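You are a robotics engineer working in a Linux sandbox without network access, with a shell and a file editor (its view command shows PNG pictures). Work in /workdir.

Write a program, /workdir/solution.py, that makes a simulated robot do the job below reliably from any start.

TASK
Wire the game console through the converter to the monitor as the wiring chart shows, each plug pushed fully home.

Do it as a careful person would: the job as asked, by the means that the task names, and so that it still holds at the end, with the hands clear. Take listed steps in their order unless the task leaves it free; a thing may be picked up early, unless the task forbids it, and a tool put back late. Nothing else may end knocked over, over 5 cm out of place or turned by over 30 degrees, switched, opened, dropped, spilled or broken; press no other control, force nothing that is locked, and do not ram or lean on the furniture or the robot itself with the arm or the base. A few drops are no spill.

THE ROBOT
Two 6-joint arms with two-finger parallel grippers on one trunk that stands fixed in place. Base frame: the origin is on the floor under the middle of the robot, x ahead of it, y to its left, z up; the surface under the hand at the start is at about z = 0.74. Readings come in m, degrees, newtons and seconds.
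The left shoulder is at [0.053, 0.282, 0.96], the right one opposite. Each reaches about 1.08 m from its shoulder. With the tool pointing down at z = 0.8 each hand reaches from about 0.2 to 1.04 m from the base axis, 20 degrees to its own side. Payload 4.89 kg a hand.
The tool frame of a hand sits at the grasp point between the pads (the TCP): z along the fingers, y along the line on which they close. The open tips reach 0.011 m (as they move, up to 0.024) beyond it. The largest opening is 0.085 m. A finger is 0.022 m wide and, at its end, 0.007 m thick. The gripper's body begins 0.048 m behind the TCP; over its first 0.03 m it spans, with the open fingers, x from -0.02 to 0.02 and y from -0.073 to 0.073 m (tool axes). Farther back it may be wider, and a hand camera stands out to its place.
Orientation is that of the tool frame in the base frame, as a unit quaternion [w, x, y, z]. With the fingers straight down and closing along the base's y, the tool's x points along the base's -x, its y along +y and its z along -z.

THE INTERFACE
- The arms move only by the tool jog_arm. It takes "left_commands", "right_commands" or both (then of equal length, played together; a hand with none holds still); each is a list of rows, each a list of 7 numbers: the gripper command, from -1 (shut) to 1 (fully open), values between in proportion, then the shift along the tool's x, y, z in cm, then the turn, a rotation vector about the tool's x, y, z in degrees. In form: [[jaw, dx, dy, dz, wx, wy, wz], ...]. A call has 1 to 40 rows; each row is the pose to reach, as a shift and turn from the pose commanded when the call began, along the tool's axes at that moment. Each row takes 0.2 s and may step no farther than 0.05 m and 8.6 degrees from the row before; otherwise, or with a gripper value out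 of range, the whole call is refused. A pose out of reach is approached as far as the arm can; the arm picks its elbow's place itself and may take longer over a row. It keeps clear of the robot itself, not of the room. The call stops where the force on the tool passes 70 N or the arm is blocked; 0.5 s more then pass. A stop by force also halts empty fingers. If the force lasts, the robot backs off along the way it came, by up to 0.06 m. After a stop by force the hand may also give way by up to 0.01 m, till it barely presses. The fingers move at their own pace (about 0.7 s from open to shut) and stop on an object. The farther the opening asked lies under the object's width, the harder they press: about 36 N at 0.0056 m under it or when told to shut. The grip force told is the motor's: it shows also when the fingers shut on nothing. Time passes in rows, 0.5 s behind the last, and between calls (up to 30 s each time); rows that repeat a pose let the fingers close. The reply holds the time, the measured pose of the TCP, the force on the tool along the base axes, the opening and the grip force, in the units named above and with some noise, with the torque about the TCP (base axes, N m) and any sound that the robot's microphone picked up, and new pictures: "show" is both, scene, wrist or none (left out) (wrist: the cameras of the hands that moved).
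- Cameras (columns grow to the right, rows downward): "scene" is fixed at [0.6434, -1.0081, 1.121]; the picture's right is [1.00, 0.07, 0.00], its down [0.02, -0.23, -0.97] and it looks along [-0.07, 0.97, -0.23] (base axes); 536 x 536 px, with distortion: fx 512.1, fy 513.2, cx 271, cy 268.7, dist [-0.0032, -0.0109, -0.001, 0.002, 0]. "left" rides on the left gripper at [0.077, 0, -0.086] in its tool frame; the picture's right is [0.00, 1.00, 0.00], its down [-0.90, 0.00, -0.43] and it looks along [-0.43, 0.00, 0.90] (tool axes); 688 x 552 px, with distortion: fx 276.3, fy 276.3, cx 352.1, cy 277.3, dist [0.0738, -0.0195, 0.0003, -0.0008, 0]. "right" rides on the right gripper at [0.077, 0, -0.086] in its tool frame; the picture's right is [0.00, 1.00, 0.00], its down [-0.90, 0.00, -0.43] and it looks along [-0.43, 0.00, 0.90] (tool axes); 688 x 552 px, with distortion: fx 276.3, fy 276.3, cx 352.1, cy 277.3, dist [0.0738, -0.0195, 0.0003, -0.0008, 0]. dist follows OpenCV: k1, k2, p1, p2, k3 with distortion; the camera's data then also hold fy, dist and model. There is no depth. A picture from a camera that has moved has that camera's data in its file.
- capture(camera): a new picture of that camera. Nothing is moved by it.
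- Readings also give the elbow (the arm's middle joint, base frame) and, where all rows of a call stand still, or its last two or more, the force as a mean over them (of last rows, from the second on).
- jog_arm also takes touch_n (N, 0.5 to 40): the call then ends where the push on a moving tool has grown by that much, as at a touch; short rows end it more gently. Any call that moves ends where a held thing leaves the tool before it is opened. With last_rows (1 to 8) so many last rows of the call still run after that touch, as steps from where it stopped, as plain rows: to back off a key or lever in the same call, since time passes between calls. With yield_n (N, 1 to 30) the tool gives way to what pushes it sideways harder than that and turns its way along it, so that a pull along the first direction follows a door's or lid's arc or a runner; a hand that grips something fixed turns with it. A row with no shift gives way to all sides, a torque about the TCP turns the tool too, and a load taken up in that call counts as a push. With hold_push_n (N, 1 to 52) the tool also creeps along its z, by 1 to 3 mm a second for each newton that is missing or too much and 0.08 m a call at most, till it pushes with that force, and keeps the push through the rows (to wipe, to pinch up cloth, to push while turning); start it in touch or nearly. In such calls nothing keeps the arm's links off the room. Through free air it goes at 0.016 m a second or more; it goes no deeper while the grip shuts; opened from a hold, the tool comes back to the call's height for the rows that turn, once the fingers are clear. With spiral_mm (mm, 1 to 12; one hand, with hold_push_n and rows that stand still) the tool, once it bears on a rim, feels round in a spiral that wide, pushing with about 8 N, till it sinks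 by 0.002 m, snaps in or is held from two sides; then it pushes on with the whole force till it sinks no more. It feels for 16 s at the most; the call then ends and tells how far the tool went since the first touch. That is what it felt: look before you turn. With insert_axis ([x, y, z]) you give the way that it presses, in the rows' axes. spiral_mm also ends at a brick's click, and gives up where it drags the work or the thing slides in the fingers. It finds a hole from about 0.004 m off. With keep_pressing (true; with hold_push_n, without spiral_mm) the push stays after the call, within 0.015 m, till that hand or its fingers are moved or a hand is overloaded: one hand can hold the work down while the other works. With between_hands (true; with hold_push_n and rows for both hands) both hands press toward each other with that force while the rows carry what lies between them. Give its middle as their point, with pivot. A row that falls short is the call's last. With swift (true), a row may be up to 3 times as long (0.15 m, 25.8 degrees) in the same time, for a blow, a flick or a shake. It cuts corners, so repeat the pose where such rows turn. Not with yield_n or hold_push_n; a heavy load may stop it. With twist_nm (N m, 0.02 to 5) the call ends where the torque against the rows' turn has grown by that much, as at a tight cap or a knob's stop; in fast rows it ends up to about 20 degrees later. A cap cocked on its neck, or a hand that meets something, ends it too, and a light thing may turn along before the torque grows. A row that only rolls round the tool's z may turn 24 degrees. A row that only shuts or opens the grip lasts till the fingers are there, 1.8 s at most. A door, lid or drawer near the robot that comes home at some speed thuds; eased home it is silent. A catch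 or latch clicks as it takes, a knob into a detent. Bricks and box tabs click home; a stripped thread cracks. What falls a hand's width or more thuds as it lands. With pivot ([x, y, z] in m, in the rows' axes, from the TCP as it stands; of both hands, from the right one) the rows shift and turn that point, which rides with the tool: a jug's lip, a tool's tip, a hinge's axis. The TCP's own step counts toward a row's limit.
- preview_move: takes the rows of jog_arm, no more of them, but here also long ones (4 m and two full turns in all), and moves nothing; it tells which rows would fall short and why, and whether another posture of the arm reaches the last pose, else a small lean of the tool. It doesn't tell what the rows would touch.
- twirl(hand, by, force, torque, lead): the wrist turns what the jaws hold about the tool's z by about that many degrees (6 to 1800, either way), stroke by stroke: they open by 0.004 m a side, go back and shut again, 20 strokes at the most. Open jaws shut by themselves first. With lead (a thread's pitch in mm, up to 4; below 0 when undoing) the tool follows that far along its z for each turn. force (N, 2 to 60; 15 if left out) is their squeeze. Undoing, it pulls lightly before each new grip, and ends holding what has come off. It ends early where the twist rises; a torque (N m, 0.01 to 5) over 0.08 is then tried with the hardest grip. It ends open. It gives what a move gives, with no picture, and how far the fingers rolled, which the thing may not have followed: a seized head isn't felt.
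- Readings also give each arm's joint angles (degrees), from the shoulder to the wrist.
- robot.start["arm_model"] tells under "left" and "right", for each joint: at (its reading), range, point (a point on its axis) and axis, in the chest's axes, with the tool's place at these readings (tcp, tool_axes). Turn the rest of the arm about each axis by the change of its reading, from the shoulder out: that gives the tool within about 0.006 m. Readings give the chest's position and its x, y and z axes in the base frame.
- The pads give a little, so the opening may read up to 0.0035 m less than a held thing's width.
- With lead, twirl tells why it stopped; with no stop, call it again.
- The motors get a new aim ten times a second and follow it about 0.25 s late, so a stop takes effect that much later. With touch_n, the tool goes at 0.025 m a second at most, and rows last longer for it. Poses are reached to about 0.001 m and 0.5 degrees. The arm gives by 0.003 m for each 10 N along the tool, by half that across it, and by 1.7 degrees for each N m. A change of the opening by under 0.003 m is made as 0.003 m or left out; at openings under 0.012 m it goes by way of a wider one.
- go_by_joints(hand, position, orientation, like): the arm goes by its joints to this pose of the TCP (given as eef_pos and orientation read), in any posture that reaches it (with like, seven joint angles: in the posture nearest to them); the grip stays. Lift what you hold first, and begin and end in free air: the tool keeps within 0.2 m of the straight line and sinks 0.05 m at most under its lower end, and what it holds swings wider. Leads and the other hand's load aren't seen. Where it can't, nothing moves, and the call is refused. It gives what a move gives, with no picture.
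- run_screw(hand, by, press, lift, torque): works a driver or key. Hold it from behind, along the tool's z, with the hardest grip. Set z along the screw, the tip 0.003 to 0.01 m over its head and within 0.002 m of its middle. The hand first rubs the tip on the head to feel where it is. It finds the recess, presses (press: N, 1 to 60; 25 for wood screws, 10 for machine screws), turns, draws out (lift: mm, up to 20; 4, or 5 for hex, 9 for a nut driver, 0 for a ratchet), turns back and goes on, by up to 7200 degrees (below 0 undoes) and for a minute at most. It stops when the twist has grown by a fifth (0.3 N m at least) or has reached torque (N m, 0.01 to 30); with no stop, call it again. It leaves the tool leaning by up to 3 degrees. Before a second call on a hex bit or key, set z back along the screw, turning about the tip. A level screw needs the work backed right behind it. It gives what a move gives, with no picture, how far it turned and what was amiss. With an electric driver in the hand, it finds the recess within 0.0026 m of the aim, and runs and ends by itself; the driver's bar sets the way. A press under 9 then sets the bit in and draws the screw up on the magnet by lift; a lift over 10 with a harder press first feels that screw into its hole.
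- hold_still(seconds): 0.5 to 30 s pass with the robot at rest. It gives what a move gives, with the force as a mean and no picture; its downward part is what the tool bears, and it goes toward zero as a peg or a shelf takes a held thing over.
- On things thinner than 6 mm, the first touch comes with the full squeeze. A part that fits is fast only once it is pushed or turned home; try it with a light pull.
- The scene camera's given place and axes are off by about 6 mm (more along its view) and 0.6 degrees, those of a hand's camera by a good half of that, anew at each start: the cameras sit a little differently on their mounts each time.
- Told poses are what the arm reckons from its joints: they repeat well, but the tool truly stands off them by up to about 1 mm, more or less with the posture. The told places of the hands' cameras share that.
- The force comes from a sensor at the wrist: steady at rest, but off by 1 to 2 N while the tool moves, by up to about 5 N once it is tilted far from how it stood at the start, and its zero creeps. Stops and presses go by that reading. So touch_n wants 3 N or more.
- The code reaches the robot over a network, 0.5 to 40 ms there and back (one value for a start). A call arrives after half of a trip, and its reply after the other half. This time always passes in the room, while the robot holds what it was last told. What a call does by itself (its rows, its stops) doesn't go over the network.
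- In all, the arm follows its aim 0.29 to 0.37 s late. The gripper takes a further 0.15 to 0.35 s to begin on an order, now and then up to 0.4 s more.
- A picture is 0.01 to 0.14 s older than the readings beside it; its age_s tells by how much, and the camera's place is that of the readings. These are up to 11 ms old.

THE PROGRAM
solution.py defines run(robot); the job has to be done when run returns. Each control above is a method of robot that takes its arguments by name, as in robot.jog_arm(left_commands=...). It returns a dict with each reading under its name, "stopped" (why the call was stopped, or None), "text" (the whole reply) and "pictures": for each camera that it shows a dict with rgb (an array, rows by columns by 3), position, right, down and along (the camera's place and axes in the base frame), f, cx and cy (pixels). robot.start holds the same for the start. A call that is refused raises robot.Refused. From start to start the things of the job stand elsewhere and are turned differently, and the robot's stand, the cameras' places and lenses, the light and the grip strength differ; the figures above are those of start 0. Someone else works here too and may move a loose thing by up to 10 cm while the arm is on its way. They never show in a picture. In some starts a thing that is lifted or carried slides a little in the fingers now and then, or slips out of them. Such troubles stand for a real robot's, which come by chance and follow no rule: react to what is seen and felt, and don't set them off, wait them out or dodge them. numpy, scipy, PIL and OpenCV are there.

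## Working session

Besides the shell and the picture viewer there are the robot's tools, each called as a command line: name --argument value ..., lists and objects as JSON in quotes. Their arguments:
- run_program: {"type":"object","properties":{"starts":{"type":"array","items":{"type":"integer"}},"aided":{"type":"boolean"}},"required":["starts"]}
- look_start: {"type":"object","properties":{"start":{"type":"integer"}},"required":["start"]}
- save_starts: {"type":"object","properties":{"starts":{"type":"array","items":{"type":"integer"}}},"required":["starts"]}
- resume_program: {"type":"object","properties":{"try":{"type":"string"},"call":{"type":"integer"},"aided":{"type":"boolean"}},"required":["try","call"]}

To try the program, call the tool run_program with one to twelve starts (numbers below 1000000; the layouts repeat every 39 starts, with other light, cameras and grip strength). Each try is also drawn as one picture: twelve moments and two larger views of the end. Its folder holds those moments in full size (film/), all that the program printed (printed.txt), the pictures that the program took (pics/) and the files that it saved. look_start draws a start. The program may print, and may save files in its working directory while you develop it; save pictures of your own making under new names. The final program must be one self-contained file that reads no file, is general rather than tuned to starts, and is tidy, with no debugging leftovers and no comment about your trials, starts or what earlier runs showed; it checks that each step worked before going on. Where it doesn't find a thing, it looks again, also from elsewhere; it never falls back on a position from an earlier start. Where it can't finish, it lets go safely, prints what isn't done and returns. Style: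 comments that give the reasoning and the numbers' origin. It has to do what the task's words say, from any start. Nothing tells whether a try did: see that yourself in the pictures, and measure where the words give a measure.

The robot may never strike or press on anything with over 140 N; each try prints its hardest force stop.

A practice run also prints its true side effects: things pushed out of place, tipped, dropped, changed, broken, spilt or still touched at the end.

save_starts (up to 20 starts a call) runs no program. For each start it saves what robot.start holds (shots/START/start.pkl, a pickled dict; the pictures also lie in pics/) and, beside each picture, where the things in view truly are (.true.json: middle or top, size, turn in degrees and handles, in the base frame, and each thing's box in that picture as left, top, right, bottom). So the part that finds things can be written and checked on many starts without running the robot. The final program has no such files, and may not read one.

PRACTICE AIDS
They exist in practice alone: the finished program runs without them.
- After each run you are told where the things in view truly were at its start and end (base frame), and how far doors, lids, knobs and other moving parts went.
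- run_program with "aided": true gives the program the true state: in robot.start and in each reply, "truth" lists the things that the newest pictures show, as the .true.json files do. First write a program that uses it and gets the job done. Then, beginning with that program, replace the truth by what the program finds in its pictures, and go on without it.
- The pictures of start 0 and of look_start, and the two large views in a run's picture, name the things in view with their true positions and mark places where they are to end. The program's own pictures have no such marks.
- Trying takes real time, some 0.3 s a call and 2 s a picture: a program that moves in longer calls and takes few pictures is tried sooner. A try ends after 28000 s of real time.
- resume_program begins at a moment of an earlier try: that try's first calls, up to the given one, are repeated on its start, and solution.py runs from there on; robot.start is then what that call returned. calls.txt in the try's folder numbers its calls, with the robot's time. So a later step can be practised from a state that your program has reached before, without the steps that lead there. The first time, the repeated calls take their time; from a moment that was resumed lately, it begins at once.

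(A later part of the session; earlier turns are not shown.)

```bash
cd /workdir && sed -n 1,340p src/p5_job.py
```

```text
# -------------------------------------------------------------------- the job

GRIP_BACK = 15.0      # the pads' middle lies this far behind a plug's front: 4 mm stay free
TIP_GAP = 1.5         # between the fingertips and the bench in a grasp
SLACK = 10.0          # by which the fingers open wider than a plug
TRAVEL_HEIGHT = 110   # of the TCP: the fingertips pass over the devices and all cords
CARRY_HEIGHT = 100    # a little less with a plug, so that its lead is not lifted far
TRIES = 6             # for each plug


@dataclass(frozen=True)
class Port:
    """A socket that the chart wants a plug in."""
    model: Model
    socket: Socket

    def __str__(self):
        return f'{self.model.name} {self.socket.label}'


# Each lead's two ports, the left one first.
PORTS = {colour: [Port(model, next(s for s in model.sockets if s.label == label)) for model, label in ends]
         for colour, ends in CHART.items()}
# The long sound lead lies outermost, where the loops of the others come to rest,
# so it goes early. Its monitor end draws it onto the bench, whereas its console
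# end alone could push it over the edge. The others start with the plug that
# lies nearer the devices, under the sockets.
ORDER = [PORTS[colour][end] for colour, end in (('green', 1), ('blue', 0), ('blue', 1), ('green', 0),
                                                ('black', 1), ('red', 1), ('red', 0), ('black', 0))]


@dataclass(frozen=True)
class Hold:
    """How a plug sits in the hand: the tool's lean with the plug level, and the
    plug's front in the tool frame."""
    kind: Kind
    lean: float
    front: np.ndarray

    @classmethod
    def planned(cls, kind, lean):
        reach, sin, cos = tip_reach(kind.width), np.sin(np.radians(lean)), np.cos(np.radians(lean))
        above = TIP_GAP + reach * cos + 11 * abs(sin) - kind.height / 2
        return cls(kind, lean, np.array([GRIP_BACK + reach * sin, 0, -above]) @ Pose(UP, 0, lean).axes)

    def pose(self, plug):
        """The tool's pose that has a plug at its place in the fingers."""
        pose = Pose(plug.front, plug.heading, self.lean)
        return replace(pose, place=plug.front - pose.axes @ self.front)

    def parts_at(self, pose):
        axes = turn('ZYX', [pose.heading, self.lean - pose.lean, pose.roll])
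        return [pose.place + pose.axes @ self.front + part @ axes.T for part in self.kind.parts()]


class Clutter:
    """The cords and other plugs round a plug, as a map of square millimetres in its frame."""
    SPAN = 140

    def __init__(self, plug, view, hidden):
        self.kind = kind = plug.kind
        forward, left = np.meshgrid(*[np.arange(-self.SPAN, self.SPAN + 1.0)] * 2, indexing='ij')
        ground = plug.point(forward, left) + (3 - kind.height / 2) * UP
        tip = plug.point(*lattice([0, kind.tip], [-kind.mouth[0] / 2, kind.mouth[0] / 2]).T)
        body = grown(view.cover([*plug.parts(), tip]), 4)
        own_cord = abs(left) < 6 + 0.5 * (-forward - kind.length)
        self.map = np.zeros(forward.shape)
        for colour, share in view.colours.items():
            own = colour == kind.colour
            itself = body & (own or colour == 'black')   # its shadow and tip can look black
            share = cv2.morphologyEx(share * ~(hidden | itself), cv2.MORPH_OPEN, disc(1))
            self.map += (view.resample(share, ground) > 0.5) & ~(own_cord & own)
        # Cords cover about a twenty-fifth of the bench; that is the guess for what the hand hides.
        self.map += 0.04 * (1 - view.resample(view.clear.astype(np.float32), ground))

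    def within(self, rear, front, left, half_width):
        x0, x1, y0, y1 = (round(self.SPAN + v) for v in (rear, front, left - half_width, left + half_width))
        return self.map[x0:x1 + 1, y0:y1 + 1].sum()

    def at_grasp(self, forward=0.0, left=0.0):
        """What the fingers would catch, or the plug's tip lift, were the plug shifted."""
        half = self.kind.width / 2
        return (self.within(forward - GRIP_BACK - 13, forward - 2, left, half + SLACK / 2 + 8)
                + self.within(forward - 1, forward + self.kind.tip, left, half + 1))


class Wiring:
    def __init__(self, robot):
        self.arms = [Arm(robot, 'right'), Arm(robot, 'left')]   # the right one is nearer the work
        self.arm = None         # the one at work; the other is parked
        self.devices = {}
        self.loose = []         # plugs seen lying on the bench
        self.duds = []          # places where the fingers found no plug
        self.seated = set()     # ports that hold their plug
        self.spared = set()     # those of them that the hand keeps away from

    # -- getting about

    def obstacles(self):
        things = list(self.devices.values())
        if CONVERTER in self.devices:
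            things.append(replace(self.devices[CONVERTER], model=WALL))
        for port in (port for port in self.spared if port.model in self.devices):
            offset, kind = port.socket.offset, port.socket.kind   # a push on the cord's first 40 mm prises a plug out
            box = (offset - kind.width / 2, offset + kind.width / 2, -kind.length - 40, 0, SOCKET_HEIGHT + kind.height / 2)
            things.append(replace(self.devices[port.model], model=Model('plug', (), (box,))))
        return things

    def room(self, pose, opening):
        """The least distance between the hand and an obstacle."""
        points = pose.place + hand_points(round(opening)) @ pose.axes.T
        return min((thing.distance(points).min() for thing in self.obstacles()), default=np.inf)

    def other(self, arm):
        return self.arms[1 - self.arms.index(arm)]

    def reaches(self, arm, *poses):
        """Whether an arm gets to poses with its forearm and wrist (60 mm in
        radius) clear of the obstacles and of the parked arm."""
        for pose in poses:
            points = arm.skeleton(arm.unwrapped(pose))
            if (points is None or any(thing.distance(points).min() < 65 for thing in self.obstacles())
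                    or spatial.distance.cdist([*points, pose.place], self.other(arm).parked_points).min() < 160):
                return False
        return True

    def go(self, arm, pose, opening=None, height=TRAVEL_HEIGHT, **options):
        """Go up, over and down to a pose, as low as the obstacles allow."""
        pose, widest = arm.unwrapped(pose), max(arm.opening, opening or 0)
        if len(self.devices) < len(MODELS):
            height = 270   # over the tallest, wherever it stands
        for level, shift in lattice([height, height + 50, height + 100, 290], [0, 40, 80]):
            start, end = (arm.eased(p.at_least(level), shift) for p in (arm.aim, pose))
            way = [start.towards(end, share) for share in np.linspace(0, 1, 15)]
            if all(self.room(p, widest) > 8 for p in way) and self.reaches(arm, *way):
                break
        else:
            raise Setback('there is no clear way for the arm')
        if arm.aim.place[2] < TABLE + 80:   # straight out from among the cords, with the fingers as they are
            arm.move(arm.aim.at_least(85), **options)
        return arm.move(start, end, pose, opening=opening, **options)

    def travel(self, pose, opening):
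        if not self.go(self.arm, pose, opening):
            raise Setback('the hand did not arrive')

    def park(self, arm):
        if not self.go(arm, arm.parked, FULL_OPENING):
            raise Setback('an arm did not get out of the way')

    def use(self, arm):
        if arm is not self.arm:
            self.park(self.other(arm))
            self.arm = arm

    def look_from(self, pose):
        """A picture with open fingers from a pose, or from as near it as an arm gets."""
        for arm in self.arms:
            for near in (arm.eased(pose, shift) for shift in (0, 40, 80)):
                if self.room(near, FULL_OPENING) > 15 and self.reaches(arm, near):
                    self.use(arm)
                    self.travel(near, FULL_OPENING)
                    return arm.look()
        return None

    # -- the devices

    def taken(self):
        return {model: [port.socket for port in self.seated if port.model is model] for model in MODELS}

    def seated_plug(self, port):
        device = self.devices[port.model]
        return Plug(port.socket.kind, device.mouth(port.socket), device.heading)

    def behind_devices(self, view, but=None):
        """Mask of the pixels that the known devices fill."""
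        mask = np.zeros(view.shape, bool)
        for device in (device for model, device in self.devices.items() if model is not but):
            mask |= device.hides(view)
        return mask

    def spot_devices(self, view):
        """Add the missing devices that a picture shows. A front that is partly
        hidden counts only once the others, which could be taken for it, are known."""
        facing = self.arm.pose.heading
        while len(self.devices) < len(MODELS):
            missing = [model for model in MODELS if model not in self.devices]
            found = search_devices(view, self.behind_devices(view), missing, view.place + 300 * ahead(facing),
                                   420, facing + np.arange(-60, 61, 2), self.taken())
            for device in sorted(found.values(), key=lambda d: -d.score):
                inside = device.point(np.arange(-70, 71, 10), 30, 10)
                if (device.score > 0.86 and device.shown > (0.85 if len(missing) > 1 else 0.45)
                        and all(other.distance(inside).min() > 0 for other in self.devices.values())):
                    self.devices[device.model] = device
            if len(self.devices) + len(missing) == len(MODELS):
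                return

    def find_devices(self):
        """Look over the bench until each device's front has been seen. The hands
        start above the work, so the search starts between them."""
        self.devices = {model: device for model, device in self.devices.items() if device.score > 0}
        middle = at_height(sum(arm.first_pose.place for arm in self.arms) / 2, TABLE + 270)
        for swing, aside, back in ((0, 0, 60), (0, -150, 60), (0, 150, 60), (-35, 0, 60), (35, 0, 60),
                                   (0, 0, -60), (-35, -150, 0), (35, 150, 0), (0, 0, 160)):
            missing = [model for model in MODELS if model not in self.devices]
            if not missing:
                return
            pose = Pose(middle, 20 + swing, 25).moved(-back, aside)
            if self.devices:   # the devices stand in a row, some 220 mm apart
                known = self.devices.get(CONVERTER) or next(iter(self.devices.values()))
                along = 220 * (MODELS.index(missing[0]) - MODELS.index(known.model))
                pose = Pose(known.point(along, 270, -120), known.heading + swing, 25).moved(-back, aside / 2)
            view = self.look_from(pose)
            if view is not None:
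                self.spot_devices(view)
        if len(self.devices) < len(MODELS):
            raise Setback('a device is not in sight')

    def refit(self, view, model, held=()):
        """Update a device's place from a close picture. If it is not there, its
        score becomes 0, and it is looked for afresh before the next step."""
        hidden = self.behind_devices(view, model) | grown(view.cover(held), 5)
        device = fit_device(view, hidden, self.devices[model], self.taken()[model])
        if device.score < 0.8:
            device = search_devices(view, hidden, [model], device.origin, 130,
                                    device.heading + np.arange(-30, 31, 2), self.taken())[model]
            if device.score < 0.88 or device.shown < 0.45:
                device = replace(self.devices[model], score=0.0)
        self.devices[model] = device
        return device.score > 0

    def access(self, monitor):
        """How far the converter stands from the hand and the cord at the
        monitor's nearest socket."""
        socket = monitor.model.sockets[0]
        home = Hold.planned(socket.kind, 0).pose(Plug(socket.kind, monitor.mouth(socket), monitor.heading))
        hand = hand_points(round(socket.kind.width + SLACK)) @ home.axes.T
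        cord = monitor.point(socket.offset - 4, SOCKET_HEIGHT, np.arange(-80, 0, 10))
        points = np.vstack([home.place + hand, home.moved(-socket.kind.tip - 12).place + hand, cord])
        return self.devices[CONVERTER].distance(points).min()

    def slide_path(self):
        """The shortest slide of the monitor to its right that frees its sockets. On
        the way it is turned into line as far as two fingers can, 0.3 degrees a mm."""
        converter, depth = self.devices[CONVERTER], MONITOR.boxes[0][3]
        path = [self.devices[MONITOR]]
        while self.access(path[-1]) < 12 and len(path) < 30:
            last = path[-1]
            middle = last.point(5, 0, depth / 2)
            for angle in (np.clip(wrap(converter.heading - last.heading), -1.5, 1.5), 0):
                heading = last.heading + angle
                step = replace(last, origin=middle - depth / 2 * ahead(heading), heading=heading)
                if converter.distance(step.point(np.arange(-114, 115, 4), 0)).min() > 4:
                    break
            path.append(step)
        return path

    def make_room(self):
        """Where the monitor stands behind the converter, slide it out sideways,
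        with both fingertips against the side of its base."""
        opening, lean = 70, 18   # the lean keeps the hand off the screen

        def against(monitor, roll, gap=0):
            skew = np.degrees(np.arctan(np.sin(np.radians(lean)) * np.tan(np.radians(roll))))
            pose = Pose(UP, monitor.heading - 90 - skew, lean, roll)   # both tips touch at once
            return replace(pose, place=monitor.point(-114 - gap, 34, 62) - pose.axes @ [-11, 0, tip_reach(opening)])

        for _ in range(3):
            if self.access(self.devices[MONITOR]) > 3:
                return
            path = self.slide_path()
            for arm, roll in itertools.product(self.arms, (0, 10, 20, 30)):   # a roll lengthens the reach
                start = against(path[0], roll, 12)
                if self.room(start, opening) > 2 and self.reaches(arm, start, start.moved(up=70), against(path[-1], roll)):
                    break
            else:
                raise Setback('the hand cannot get beside the monitor')
            self.use(arm)
            self.travel(start.moved(up=70), opening)
            if arm.move(arm.near(start), step=10, touch_n=8):
                arm.move(*(arm.near(against(monitor, roll, -3)) for monitor in path), step=6, touch_n=38)
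            # The fingertips tell how far the monitor has come; a picture then tells it exactly.
            self.devices[MONITOR] = min(path, key=lambda m: np.linalg.norm(against(m, roll).place - arm.pose.place))
            arm.move(arm.aim.moved(-15), arm.aim.moved(-15, 0, 80))
            view = self.look_from(Pose(self.devices[MONITOR].point(0, 200, -130), path[-1].heading, 20))
            if view is None or not self.refit(view, MONITOR):
                raise Setback('the monitor is not where it was pushed to')
            self.note_plugs(view)

    # -- the loose plugs

    def bench(self):
        return replace(self.devices[CONVERTER], model=BENCH)

    def hidden(self, view):
        """Where devices and the plugs in them stand in a picture."""
        plugs = view.cover([part for port in self.seated for part in self.seated_plug(port).parts()])
        return self.behind_devices(view) | grown(plugs, 3)

    def note_plugs(self, view):
        """Replace what is known of loose plugs by what a picture shows."""
        hidden = self.hidden(view)
        sure = (view.clear & ~hidden).astype(np.float32)
        seen = find_plugs(view, hidden, self.bench())
        kept = [plug for plug in self.loose if sample(sure, view.project(plug.parts()[0])).mean() < 0.9]
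        self.loose = distinct(seen + kept)
        return seen

    def forget(self, plug):
        self.loose = [p for p in self.loose
                      if p.kind is not plug.kind or np.linalg.norm(p.middle - plug.middle) > plug.kind.width]

    def needed(self, kind):
        return sum(port.socket.kind is kind and port not in self.seated for port in ORDER)

    def candidates(self, kind):
        """The loose plugs of a kind: the likeliest ones, as many as are still needed.
        A raised bend of cord can pass for a plug until the fingers have tried it."""
        def doubt(plug):
            return 0.15 * sum(np.linalg.norm(plug.middle - dud) < 25 for dud in self.duds) - plug.score

        return sorted((plug for plug in self.loose if plug.kind is kind), key=doubt)[:self.needed(kind)]

    def survey(self, kinds):
        """Look over the bench before the devices until the plugs of these kinds are clear."""
        row = self.devices[CONVERTER]
        for along, out, height, swing in ((0, 150, 270, 0), (190, 110, 210, 0), (-170, 110, 210, 0),
                                          (140, 230, 200, 20), (-120, 230, 200, -20),
                                          (260, 40, 250, -30), (-260, 120, 230, 50)):
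            if all(sum(plug.score > 0.66 for plug in self.candidates(kind)) == self.needed(kind) for kind in kinds):
                return
            view = self.look_from(Pose(row.point(along, height, -out), row.heading + swing, 10))
            if view is not None:
                self.note_plugs(view)

    def plug_for(self, port):
        """The loose plug meant for a port. Of two like plugs, the one on the left, seen
        from the cord, goes to the left socket, so that the lead does not cross itself."""
```

```bash
cd /workdir && sed -n 340,680p src/p5_job.py
```

```text
        from the cord, goes to the left socket, so that the lead does not cross itself."""
        plugs = self.candidates(port.socket.kind)
        if len(plugs) == 2:
            pointing = bearing(ahead(plugs[0].heading) + ahead(plugs[1].heading))
            plugs.sort(key=lambda plug: -plug.front @ ahead(pointing + 90))
            return plugs[PORTS[port.socket.kind.colour].index(port)]
        return plugs[0] if plugs else None

    def covers(self, port):
        """How many other loose plugs the cord from a port would come to lie over."""
        device, own = self.devices[port.model], self.plug_for(port)
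        count = 0
        for plug in (plug for kind in KINDS for plug in self.candidates(kind) if plug is not own):
            aside, _, depth = (plug.middle - device.mouth(port.socket)) @ device.axes.T
            count += ramp(abs(aside), 65, 40) * ramp(-depth, 200, 100)
        return count

    # -- taking a plug

    def plan(self, plug, port, margin=2.0):
        """An arm and a hold that suit both the plug and its socket, or None. A lean
        lengthens the reach, but leaves less of the pads on the plug."""
        for leans in ((0, 10, 20), (30,)):
            for arm, lean in itertools.product(self.arms, leans):
                hold = Hold.planned(plug.kind, lean)
                grasp, home = hold.pose(plug), hold.pose(self.seated_plug(port))
                if (self.room(grasp, plug.kind.width + SLACK) > margin
                        and self.reaches(arm, home.moved(8), grasp, grasp.moved(up=60))):
                    return arm, hold
        return None

    def inspect(self, plug, arms):
        """Look closely at a plug from above and behind, with the fingers set to take it."""
        opening, grasp = plug.kind.width + SLACK, Hold.planned(plug.kind, 0).pose(plug)
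        for arm, lean, up, forward in itertools.product(arms, (0, 15), (65, 90, 130), (35, 10, 60, -15)):
            pose = replace(grasp, lean=lean).moved(forward, 0, up)
            if self.room(pose, opening) > 8 and self.reaches(arm, pose):
                self.use(arm)
                self.travel(pose, opening)
                return arm.look()
        raise Setback('the hand cannot get above the plug')

    def pressing(self, spot, heading):
        """An arm and a pose that have the shut fingertips on a spot, if possible
        flat and with their narrow way along the heading."""
        for lean, arm, angle in itertools.product((0, 15, -15), self.arms, sorted(range(-180, 180, 15), key=abs)):
            pose = Pose(UP, heading + 90 + angle, lean)
            pose = replace(pose, place=spot - pose.axes @ [11 * np.sign(lean), 0, tip_reach(0)])
            if self.room(pose, 0) > 1 and self.reaches(arm, pose, pose.moved(up=60)):
                return arm, pose
        return None

    def best_slide(self, plug, port, clutter):
        """The arm, the pose on the plug's top and the shift that bring a plug to the
        freest place where it can be gripped, or None."""
        kind, options = plug.kind, []
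        for spot in (-kind.straight / 2, -4.0, 4 - kind.straight):
            press = self.pressing(plug.point(spot) + kind.height / 2 * UP, plug.heading)
            for distance, angle in lattice([15, 25, 35, 50, 70], range(0, 360, 20)) if press else ():
                forward, left, _ = distance * ahead(angle)
                if kind.round and abs(left) > 18:
                    continue   # a round plug rolls, half as far as the pads go, and would leave them
                goes = left / 2 if kind.round else left
                run_into = clutter.within(spot + min(forward, 0) - 9, spot + max(forward, 0) + 9, 0, kind.width / 2 + 2)
                swept = clutter.within(forward / 2 - kind.length, forward / 2, goes / 2, (abs(goes) + kind.width) / 2)
                cost = clutter.at_grasp(forward, goes) + 2 * run_into + 0.5 * swept + 0.4 * distance + 0.3 * abs(spot + kind.straight / 2)
                options.append((cost, *press, plug.point(forward, left) - plug.front,
                                replace(plug, front=plug.point(forward, goes))))
        for _, arm, pose, shift, goal in sorted(options, key=lambda option: option[0]):
            ends, last = goal.point([kind.tip + 5, -kind.length - 12]), replace(pose, place=pose.place + shift)
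            around = at_height(goal.middle, TABLE) + 35 * np.array([ahead(a) for a in range(0, 360, 45)])
            if (self.bench().distance(around).max() < 1
                    and all(device.distance(ends).min() > 5 for device in self.devices.values())
                    and self.room(last, 0) > 1 and self.plan(goal, port, 7) and self.reaches(arm, last)):
                return arm, pose, shift, goal
        return None

    def slide(self, arm, pose, shift):
        """Press on a plug's top and draw it along: the pads grip it better than the bench does."""
        self.use(arm)
        self.travel(pose.moved(up=35), 0)
        pose = arm.near(pose)
        arm.move(pose.moved(up=9), step=15, touch_n=8)
        if not arm.move(pose.moved(up=-3), step=2, touch_n=4):
            arm.move(replace(arm.aim, place=arm.aim.place + shift), step=4, hold_push_n=4)
        arm.move(arm.aim.moved(up=60), step=20)

    def approach(self, port):
        """Find the plug for a port and, if cords or a device are in the way of the
        fingers, slide it free. Returns it, the hold and whether cords are still near."""
        self.survey([port.socket.kind])
        slides = 0
        for _ in range(9):
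            known = self.plug_for(port)
            if known is None:
                raise Setback('its plug is not in sight')
            plan = self.plan(known, port)
            view = self.inspect(known, plan[:1] if plan else self.arms)
            self.forget(known)
            plug = next((p for p in self.note_plugs(view) if p.kind is known.kind and abs(wrap(p.heading - known.heading)) < 25
                         and np.linalg.norm(p.middle - known.middle) < 20), None)
            if plug is None:
                continue
            plan, clutter = self.plan(plug, port), Clutter(plug, view, self.hidden(view))
            crowded = clutter.at_grasp() > 10
            slide = self.best_slide(plug, port, clutter) if not plan or crowded and slides < 3 else None
            if slide:
                self.slide(*slide[:3])
                self.forget(plug)
                self.loose.insert(0, slide[3])
                slides += 1
            elif not plan:
                raise Setback('the hand cannot get at its plug')
            elif plan[0] is self.arm:
                return plug, plan[1], crowded
        raise Setback('its plug does not come to lie free')

    def holds(self, kind):
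        """The pads give by up to a millimetre; a cord caught with the plug adds more than two."""
        return -2.5 < self.arm.opening - kind.width < 1.5

    def pick(self, port):
        """Grip the plug for a port where it lies. Returns that plug and the hold."""
        plug, hold, crowded = self.approach(port)
        arm, kind = self.arm, plug.kind
        grasp = arm.unwrapped(hold.pose(plug)).moved(up=2.3 if crowded else 0)   # over the cords, which are 4 thick
        if abs(grasp.heading - arm.aim.heading) > 90:
            self.travel(grasp.moved(up=65), kind.width + SLACK)
        if arm.move(grasp.moved(up=45), grasp.moved(up=16), step=25):
            arm.move(grasp, step=4, touch_n=7)
        if np.linalg.norm(arm.pose.place - grasp.place) > 3:
            arm.move(arm.aim.moved(up=60))
            raise Setback('the fingers did not get down round the plug')
        arm.grip(0)
        if not self.holds(kind):
            self.let_go(kind)
            self.duds.append(plug.middle)
            raise Setback('the fingers did not close on the plug')
        # The pads centre the plug; along its length and in height it stays where it lay.
        front = (plug.front - arm.pose.place) @ arm.pose.axes
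        return plug, replace(hold, front=front * [1, 0, 1])

    def let_go(self, kind):
        """Ease off any push, so that the hand does not spring forward, and lift away."""
        arm = self.arm
        load = -arm.force @ ahead(arm.pose.heading)
        if load > 6:
            arm.move(arm.aim.moved(-GIVE * (load - 3)))
        arm.grip(kind.width + SLACK)
        arm.move(arm.aim.moved(-3, 0, 60), step=20)

    def lay_down(self, plug, hold):
        """Lay a held plug on the bench: at the given place, or as near it as its cord allows."""
        arm, grasp = self.arm, hold.pose(plug)
        if arm.opening > 2:
            with contextlib.suppress(Setback):
                self.go(arm, grasp.moved(up=25), height=CARRY_HEIGHT, touch_n=10)
            arm.move(replace(arm.aim, place=at_height(arm.aim.place, grasp.place[2])), step=4, touch_n=6)
        self.let_go(hold.kind)

    # -- plugging it in

    def offset(self, view, kind, parts):
        """How well a plug matches its expected outline in a picture, and by how
        much it seems to lie further ahead."""
        score, shift = match_outline(view, evidence(view, kind.colour, np.zeros(view.shape, bool)), parts, 14)
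        middle, sleeve = parts[0].mean(0), parts[1].mean(0)
        along = (middle - sleeve) / np.linalg.norm(middle - sleeve)
        per_mm = view.project(middle + along) - view.project(middle)
        return score, shift @ per_mm / (per_mm @ per_mm)

    def carry(self, kind, pose):
        """Carry a plug, stopping where its cord pulls. A cord that runs round a device's
        foot gives at 10 to 14 N, half of what shifts the device: it is then drawn
        out a little further than needed, so that it hangs slack afterwards."""
        arm = self.arm
        onward = np.sign((pose.place - arm.aim.place) @ ahead(pose.heading + 90))
        arrived = (self.go(arm, pose, height=CARRY_HEIGHT, touch_n=7)
                   or all(self.go(arm, p, height=CARRY_HEIGHT, touch_n=15) for p in (pose.moved(-15, 35 * onward), pose)))
        if not self.holds(kind):
            raise Setback('the plug slipped in the fingers')
        if not arrived:
            raise Setback('the cord is caught')

    def aim_at(self, hold, port):
        """Carry the plug to above and before its socket, look at both, and return
        the pose that has it home."""
        arm, kind = self.arm, hold.kind
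        for _ in range(3):
            home = hold.pose(self.seated_plug(port))
            self.carry(kind, replace(home, lean=max(home.lean, 12)).moved(-kind.tip - 22, 0, 45))
            view = arm.look()
            held = hold.parts_at(arm.pose)
            score, slip = self.offset(view, kind, held)
            if score < 0.35 or abs(slip) > 3:
                raise Setback('the plug slipped in the fingers')
            if not self.refit(view, port.model, held):
                raise Setback('the device is no longer there')
            if port.model is MONITOR and self.access(self.devices[MONITOR]) < 1:
                raise Setback('the converter is in the way')
            seen = hold.pose(self.seated_plug(port))
            if np.linalg.norm(seen.place - home.place) < 15:
                return arm.near(seen)
        raise Setback('the device does not stay put')

    def press_home(self, home):
        """Push until the plug snaps in. The aim lies only so far beyond home that
        the arm's give makes some 25 N: the monitor slides from about 20 N on."""
        arm = self.arm
        way = (home.place - arm.aim.place) @ ahead(home.heading)
        arm.move(arm.aim.moved(way + 8), step=1.5, touch_n=24)
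        return arm.snapped

    def insert(self, hold, port):
        """Straight in as seen; failing that, by feeling for the socket."""
        arm, kind = self.arm, hold.kind
        for feel in (False, True):
            home = self.aim_at(hold, port)
            ready = home.moved(-kind.tip - 6)
            if not arm.move(ready.moved(-5, 0, 8), ready, step=20):
                raise Setback('something is in the way before the socket')
            if feel:
                arm.jog([arm.aim] * 5, hold_push_n=10, spiral_mm=5,
                        insert_axis=(ahead(home.heading) @ arm.aim.axes).tolist())
            if arm.snapped or self.press_home(home):
                return
            arm.move(arm.aim.moved(-kind.tip - 20), step=4)
        raise Setback('the plug did not go in')

    def connect(self, port):
        plug, hold = self.pick(port)
        try:
            self.insert(hold, port)
        except Setback:
            self.lay_down(plug, hold)
            raise
        self.let_go(hold.kind)
        self.forget(plug)
        self.seated.add(port)

    # -- checking

    def push_again(self, port, gap):
        """Grip a plug that sits in its socket, perhaps a gap short of home, and push.
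        One that stands out and does not snap in is taken out. Returns whether it is home."""
        plug, kind = self.seated_plug(port), port.socket.kind
        plan = self.plan(plug, port, margin=-1)
        if not plan:
            raise Setback('the hand cannot get at the plug')
        arm, hold = plan
        self.use(arm)
        home = arm.unwrapped(hold.pose(plug))
        self.travel(home.moved(-gap - 2, 0, 50), kind.width + SLACK)
        if arm.move(home.moved(-gap - 2), step=8, touch_n=6):
            arm.grip(0)
        held = self.holds(kind)
        if held and not self.press_home(home.moved(-2)) and gap:
            arm.move(arm.aim.moved(-kind.tip - 20), step=4)
            self.lay_down(replace(plug, front=at_height(plug.point(-70), TABLE + kind.height / 2)), hold)
            return False
        self.let_go(kind)
        return held

    def check(self):
        """Look at the plugs in each device and see to those that are not home. A plug
        pops as it comes loose; if the pictures do not account for the pops, all are pushed."""
        gaps, faults = {}, 0
        for model in (model for model, sockets in self.taken().items() if sockets):
            device = self.devices[model]
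            view = self.look_from(Pose(device.point(0, 130, -55), device.heading, 10))
            if view is None or not self.refit(view, model):
                raise Setback(f'the {model.name} is no longer there')
            for port in [port for port in ORDER if port in self.seated and port.model is model]:
                kind = port.socket.kind
                score, shift = self.offset(view, kind, self.seated_plug(port).parts())
                if score < 0.5 or shift < -kind.tip - 2:
                    self.seated.remove(port)
                else:
                    gaps[port] = -shift if shift < -2 else 0.0   # the picture tells it to about a millimetre
                faults += gaps.get(port, 1) > 0
        unexplained = sum(arm.pops for arm in self.arms) > faults
        doubtful = {port: gap for port, gap in gaps.items() if gap or unexplained}
        for port, gap in doubtful.items():
            if not self.push_again(port, gap):
                self.seated.remove(port)
        for arm in self.arms:
            arm.pops = 0
        return not doubtful

    # -- the whole

    def next_port(self, tries):
        """The first in the order that buries no other plug and has not failed often."""
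        waiting = [port for port in ORDER if port not in self.seated and tries[port] < TRIES]
        console_end, monitor_end = PORTS['green']
        if monitor_end not in self.seated and console_end in waiting:
            waiting.remove(console_end)
        return min(waiting, default=None, key=lambda port: 0.03 * ORDER.index(port) + 0.1 * tries[port] + self.covers(port))

    def work(self):
        """Returns True once a last look has shown every plug home."""
        tries = dict.fromkeys(ORDER, 0)
        for _ in range(TRIES * len(ORDER)):
            port, self.spared = None, self.seated
            try:
                self.find_devices()
                self.make_room()
                if len(self.seated) == len(ORDER) or any(arm.pops for arm in self.arms):
                    if self.check() and len(self.seated) == len(ORDER):
                        return True
                    continue
                if not any(tries.values()):
                    self.survey(KINDS)
                port = self.next_port(tries)
                if port is None:
                    break
                if tries[port] >= 3:   # the only way to it may lead past other plugs
                    self.spared = set()
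                tries[port] += 1
                self.connect(port)
            except Setback as setback:
                print(f'{port or "Setback"}: {setback}')
        return False


def run(robot):
    job = Wiring(robot)
    done = job.work()
    with contextlib.suppress(Setback):
        job.park(job.arm or job.arms[0])
    missing = [str(port) for port in ORDER if port not in job.seated]
    if missing:
        print('Not done: no plug in', ', '.join(missing))
    elif not done:
        print('Not done: the last check of the plugs')
```

```bash
cd /workdir; ls tools view runs; cat tools/t17.py; cat sm lg mv.py tools/sub.py
```

```text
runs:
003_start0
004_start1
005_start0
006_start0
007_start1
007_start10
007_start11
007_start12
007_start2
007_start3
007_start4
007_start5
007_start6
007_start7
007_start8
007_start9
008_start0
008_start14
008_start3
008_start30
009_start14
010_start30
011_start0
011_start14
011_start17
011_start20
011_start24
011_start29
011_start3
011_start30
012_start0
013_start20
014_start0
014_start14
014_start20
014_start24
014_start29
014_start3
014_start30
014_start7
015_start14
016_start14
017_start14
018_start14
019_start14
020_start24

tools:
calib0.py
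cam.py
ds.py
fit_outline.py
fit_outline2.py
fit_outline3.py
fit_outline4.py
mont.py
pk.py
sub.py
t1.py
t10.py
t11.py
t12.py
t13.py
t14.py
t15.py
t16.py
t17.py
t18.py
t19.py
t2.py
t20.py
t21.py
t22.py
t23.py
t3.py
t4.py
t5.py
t6.py
t7.py
t8.py
t9.py

view:
DEV.pkl
M0.npy
M1.npy
M2.npy
M3.npy
TR.pkl
X1.npy
X2.npy
X3.npy
a.png
b.png
c.png
d.png
mount_0_left.pkl
mount_0_right.pkl
mount_10_left.pkl
mount_10_right.pkl
mount_11_left.pkl
mount_11_right.pkl
mount_12_left.pkl
mount_12_right.pkl
mount_13_left.pkl
mount_13_right.pkl
mount_14_left.pkl
mount_14_right.pkl
mount_15_left.pkl
mount_15_right.pkl
mount_16_left.pkl
mount_16_right.pkl
mount_17_left.pkl
mount_17_right.pkl
mount_18_left.pkl
mount_18_right.pkl
mount_19_left.pkl
mount_19_right.pkl
mount_1_left.pkl
mount_1_right.pkl
mount_20_left.pkl
mount_20_right.pkl
mount_21_left.pkl
mount_21_right.pkl
mount_22_left.pkl
mount_22_right.pkl
mount_23_left.pkl
mount_23_right.pkl
mount_24_left.pkl
mount_24_right.pkl
mount_25_left.pkl
mount_25_right.pkl
mount_26_left.pkl
mount_26_right.pkl
mount_27_left.pkl
mount_27_right.pkl
mount_28_left.pkl
mount_28_right.pkl
mount_29_left.pkl
mount_29_right.pkl
mount_2_left.pkl
mount_2_right.pkl
mount_30_left.pkl
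mount_30_right.pkl
mount_31_left.pkl
mount_31_right.pkl
mount_32_left.pkl
mount_32_right.pkl
mount_33_left.pkl
mount_33_right.pkl
mount_34_left.pkl
mount_34_right.pkl
mount_35_left.pkl
mount_35_right.pkl
mount_36_left.pkl
mount_36_right.pkl
mount_37_left.pkl
mount_37_right.pkl
mount_38_left.pkl
mount_38_right.pkl
mount_3_left.pkl
mount_3_right.pkl
mount_4_left.pkl
mount_4_right.pkl
mount_5_left.pkl
mount_5_right.pkl
mount_6_left.pkl
mount_6_right.pkl
mount_7_left.pkl
mount_7_right.pkl
mount_8_left.pkl
mount_8_right.pkl
mount_9_left.pkl
mount_9_right.pkl
from ds import *
TR=load('view/TR.pkl'); DEV=load('view/DEV.pkl')
COL={'video':(0,80,255),'sound':(0,160,0),'power':(230,0,0),'screen':(0,0,0)}
ims=[]; k=.3
for s in range(39):
    o,h=DEV[s][0],DEV[s][1]; A=np.array([ahead(h-90),ahead(h)])
    L=lambda p:(np.array(p)[...,:3]*1000-o)@A.T
    px=lambda q:np.round(np.stack([(q[...,0]+420)*k,(150-q[...,1])*k],-1)*8).astype(np.int32)
    im=np.full((int(520*k),int(860*k),3),255,np.uint8)
    def box(c,col,t=1): cv2.polylines(im,[px(np.array(c,float))],True,col,t,cv2.LINE_AA,3)
    box([[-355,-305],[385,-305],[385,335],[-355,335]],(180,180,120)); box([[-85,0],[85,0],[85,100],[-85,100]],(100,100,100))
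    for t in TR[s]:
        n=t['name']
        if n in('game console','console','monitor'):
            hd=t['yaw']+90; dep=125 if 'cons' in n else 75; w=100 if 'cons' in n else 114
            c=np.array(t['centre']); box([L(c+(a*w*ahead(hd-90)+b*dep*ahead(hd))/1000) for a,b in((-1,-1),(1,-1),(1,1),(-1,1))],(100,100,100))
        elif n.endswith('plug'):
            c=np.array(t['centre']); d=ahead(t['yaw']+90)*.022; col=COL[n.split()[0]]
            cv2.line(im,px(L(c-d)),px(L(c+d)),col,max(2,int(t['size'][0]*1000*k)-1),cv2.LINE_AA,3)
        elif n.endswith('lead') and 'corners' in t: box(L(t['corners']),COL[n.split()[0]])
    ims.append(text(im,s))
save('view/a.png',tile(ims,6))
print({t['name'] for s in TR for t in TR[s]})
#!/bin/bash
# sm RUN: one-line story of a run
grep -E "next_port|PRINT|VIEW.*inspect|best_slide|clutter|press_home|push_again|'pop'|thud|leant|blocked|passed|Trace|SHORT|check" runs/$1/log.txt | sed -E "s/ t[0-9]+\]/]/g; s/.*VIEW ([0-9]+) inspect/v\1/; s/next_port  -> (...)[a-z]* /\n\1 /; s/.*clutter .* ([0-9]+)$/c\1/; s/.*best_slide  -> None/noslide/; s/.*best_slide.*/SLIDE/; s/.*press_home  -> True/OK/; s/press_home  -> False/MISS/; s/PRINT [^:]*: //; s/ +jog.*('pop'|thud|leant|blocked|passed|SHORT).*/ \1!/; s/\] /]/" | cut -c1-70 | tr '\n' ' ' | sed -E 's/\] (mon|con)/]\1/g'; echo
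#!/bin/bash
# lg RUN FROM TO [width]: compact log of calls FROM..TO
awk -v a=$2 -v b=$3 '{n=substr($1,2)+0; if ($1 ~ /^\[[0-9]/) c=n; if (c>=a && c<=b) print}' runs/$1/log.txt | grep -v "'show'" | sed -E "s/ +/ /g; s/ t[0-9]+\]/]/; s/\{'touch_n': ([0-9]+)\.0\}/T\1/; s/the force on the tool changed by.*/TOUCH/; s/([0-9])\.[0-9],/\1,/g; s/, /,/g; s/jog //" | cut -c1-${4:-150}
import sys; from tools.ds import *
# mv.py out cols scale run:i[:x0,y0,x1,y1] ...
k=float(sys.argv[2]); ims=[]
for a in sys.argv[3:]:
    p=a.split(':')
    for i in p[1].split(','):
        f=glob.glob(f'runs/{p[0]}/film/{i[1:]}*')[0] if i[0]=='f' else f'runs/{p[0]}/v{int(i):03d}.png'
        im=cv2.imread(f)[...,::-1]
        if len(p)>2: x0,y0,x1,y1=map(int,p[2].split(',')); im=im[y0:y1,x0:x1]
        ims.append(text(cv2.resize(im,None,fx=k,fy=k,interpolation=cv2.INTER_AREA if k<1 else cv2.INTER_CUBIC),p[0][9:]+':'+i))
save('view/a.png',tile(ims,int(sys.argv[1])))
def sub(f,a,b):
    f='/workdir/src/'+f; s=open(f).read(); assert s.count(a)==1,(f,a,s.count(a)); open(f,'w').write(s.replace(a,b))
def between(f,a,b,new):
    f='/workdir/src/'+f; s=open(f).read(); i=s.index(a); j=s.index(b,i) if b else len(s); open(f,'w').write(s[:i]+new+s[j:])
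```

```bash
cd /workdir && python tools/t17.py && cat tools/ds.py tools/t15.py tools/t20.py src/xh.py src/x4.py
```

```text
{'power lead', 'screen lead', 'game console', 'door lever', 'video lead', 'rig monitor', 'power lead plug', 'light switch rocker', 'screen lead plug', 'video lead plug', 'sound lead', 'sound lead plug'}
import sys,glob,pickle,os; sys.path.insert(0,'/workdir')
from sol import *
def load(f): return pickle.load(open(f,'rb'))
def save(f,im): cv2.imwrite(f,np.clip(im,0,255).astype(np.uint8)[...,::-1] if im.ndim==3 else np.clip(im,0,255).astype(np.uint8))
_m={}
def mount(s,n):
    f=f'/workdir/view/mount_{s}_{n}.pkl'
    if not os.path.exists(f):
        g=[load(f'/workdir/shots/{s}/start.pkl')['pictures'][n]]
        if 1<=s<=12: g+=[load(f)['pic'] for f in sorted(glob.glob(f'/workdir/runs/007_start{s}/{n[0].upper()}_*.pkl')) if 'shut' not in f][:2]
        pickle.dump(calibrate_mount(g),open(f,'wb'))
    return load(f)
def oldview(f,s,n):
    d=load(f); return View(d['pic'],d['p']*1000,d['R'],mount(s,n),d.get('w',.085)*1000)
def tile(ims,cols):
    h=max(i.shape[0] for i in ims); w=max(i.shape[1] for i in ims)
    ims=[np.pad(i if i.ndim==3 else np.dstack([i]*3),((0,h-i.shape[0]),(0,w-i.shape[1]),(0,0))) for i in ims]
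    while len(ims)%cols: ims.append(ims[0]*0)
    return np.vstack([np.hstack(ims[i:i+cols]) for i in range(0,len(ims),cols)])
def text(im,t,p=(4,14),c=(255,0,255),sc=.5):
    im=np.ascontiguousarray(np.clip(im,0,255).astype(np.uint8)); cv2.putText(im,str(t),p,0,sc,c,1); return im
BY={m.name:m for m in MODELS}
def runview(run,i):
    d=load(f'/workdir/runs/{run}/views.pkl')[i]
    pic=dict(d['pic'],rgb=cv2.imread(f'/workdir/runs/{run}/v{i:03d}.png')[...,::-1])
    v=View(pic,d['tcp'],d['axes'],d['mount'],d['w']); v.d=d; v.n=i
    v.devices={BY[n]:Device(BY[n],o,h) for n,o,h in d['devices']}
    return v
def wire(im,v,c,col=(255,0,255),k=1):
    for i in range(8):
        for b in (1,2,4):
            if not i&b:
                p=v.project(c[i]+np.linspace(0,1,12)[:,None]*(c[i|b]-c[i]))
                cv2.polylines(im,[np.round(((p+.5)*k-.5)*8).astype(np.int32)],False,col,1,cv2.LINE_AA,3)
def big(v,k): return np.ascontiguousarray(cv2.resize(v.rgb,None,fx=k,fy=k,interpolation=cv2.INTER_CUBIC).clip(0,255).astype(np.uint8))
from ds import *
class R: start=load('shots/30/start.pkl')
D=load('view/DEV.pkl')
for s,m in ((30,(146,132,-1)),(14,(99,114,-19)),(24,(176,53,-36)),(5,(160,110,-24)),(20,(140,130,6)),(17,(190,80,15)),(25,(170,120,-12))):
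    R.start=load(f'shots/{s}/start.pkl'); W=Wiring(R)
    o,h=D[s][:2]
    if s==14: o,h=np.array([711,24.3,740]),0
    c=Device(CONVERTER,at_height(o,740),h); W.devices={CONVERTER:c,MONITOR:Device(MONITOR,c.point(m[0],0,m[1]),h+m[2]),CONSOLE:Device(CONSOLE,c.point(-217,0,0),h)}
    p=W.slide_path(); e=p[-1]

    def against(monitor, roll, gap=0,lean=18):
            skew = np.degrees(np.arctan(np.sin(np.radians(lean)) * np.tan(np.radians(roll))))
            pose = Pose(UP, monitor.heading - 90 - skew, lean, roll)   # both tips touch at once
            return replace(pose, place=monitor.point(-114 - gap, 34, 62) - pose.axes @ [-11, 0, tip_reach(70)])
    print(s,W.access(p[0]),len(p),np.round((e.origin-c.origin)@np.array([ahead(h-90),ahead(h)]).T),e.heading-h)
    if len(p)>1:
      for r in (0,10,20,30,40): print('  ',r,round(W.room(against(p[0],r,12),70)),[W.reaches(a,against(p[0],r,12)) for a in W.arms],[W.reaches(a,against(e,r)) for a in W.arms],round(against(e,r).axes[:,1]@ahead(e.heading-90),3))
from ds import *
from t18 import hid
import time
class R: start=None
ims=[]
for run in sys.argv[1:]:
    s=int(run.split('start')[1]); R.start=load(f'shots/{s%39}/start.pkl'); W=Wiring(R)
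    for i,d in enumerate(load(f'runs/{run}/views.pkl')):
        if d['by']!='inspect': continue
        v=runview(run,i); W.devices=v.devices; W.seated={p for p in ORDER if str(p) in d['seated']}; W.spared=W.seated
        h=W.hidden(v); P=find_plugs(v,h,W.bench())
        P=[p for p in P if abs(p.kind.width+SLACK-d['w'])<3 and abs(wrap(p.heading-d['pose'][1]))<15 and np.linalg.norm((p.middle-v.tcp)[:2])<70]
        if not P: continue
        p=P[0]; c=Clutter(p,v,h); g=c.at_grasp()
        port=next(q for q in ORDER if q.socket.kind is p.kind)
        plan=W.plan(p,port); t=time.time()
        sl=W.best_slide(p,port,c) if g>10 or not plan else None
        im=big(v,1)
        if sl:
            for part in sl[3].parts(): cv2.polylines(im,[cv2.convexHull(v.project(part).astype(np.int32))],True,(255,255,0),1)
        x,y=v.project(p.middle).astype(int); x=np.clip(x,110,570); y=np.clip(y,110,440)
        if g>10: ims.append(text(im[y-110:y+110,x-110:x+110],f'{s}:{i} c{g:.0f} {"plan" if plan else "NO"} {time.time()-t:.1f}'))
save('view/a.png',tile(ims[:48],8))
print(len(ims))

# experiment harness for resumed runs
class _R:
    def __init__(s, robot, start): s.r = robot; s.start = start
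    def __getattr__(s, n): return getattr(s.r, n)
def resumed(robot, layout, runname, view):
    J = Wiring(_R(robot, _pk.load(open(f'/workdir/shots/{layout}/start.pkl', 'rb'))))
    d = _pk.load(open(f'/workdir/runs/{runname}/views.pkl', 'rb'))[view]
    for a in J.arms:
        a.read(robot.start); a.aim = a.pose = a.unwrapped(a.pose); a.jaw = 1.0 if a.opening > 84 else 2 * a.opening / 85 - 1
        if a.side == d['side']: J.arm = a; a.mount = d['mount']; a.open_pictures *= 4
    J.devices = {m: Device(m, o, h) for n, o, h in d['devices'] for m in MODELS if m.name == n}
    J.seated = {p for p in ORDER if str(p) in d['seated']}
    return J
def _run(robot):
    J = resumed(robot, 24, '014_start24', 4); arm = J.arm; port = PORTS['green'][1]; kind = JACK
    arm.jaw = -1.0; hold = Hold(kind, 0, np.array([-15, 0, 19.7]))
    for mode in ('slow', 'fast', 'down', 'slow'):
        home = J.aim_at(hold, port); log('MODE', mode)
        ready = home.moved(-kind.tip - 6)
        arm.move(ready.moved(-5, 0, 8), ready, step=20)
        arm.move(home.moved(-3), step=2)
        if mode == 'slow':
            for k in range(6):
                arm.move(arm.aim.moved(2), step=1)
                if arm.snapped: break
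        if mode == 'fast':
            arm.move(arm.aim.moved(12), step=45)
        if mode == 'down':
            arm.move(arm.aim.moved(0, 0, -4), step=1); arm.move(arm.aim.moved(12), step=1.5)
        arm.move(home.moved(-kind.tip - 12), step=4)
```

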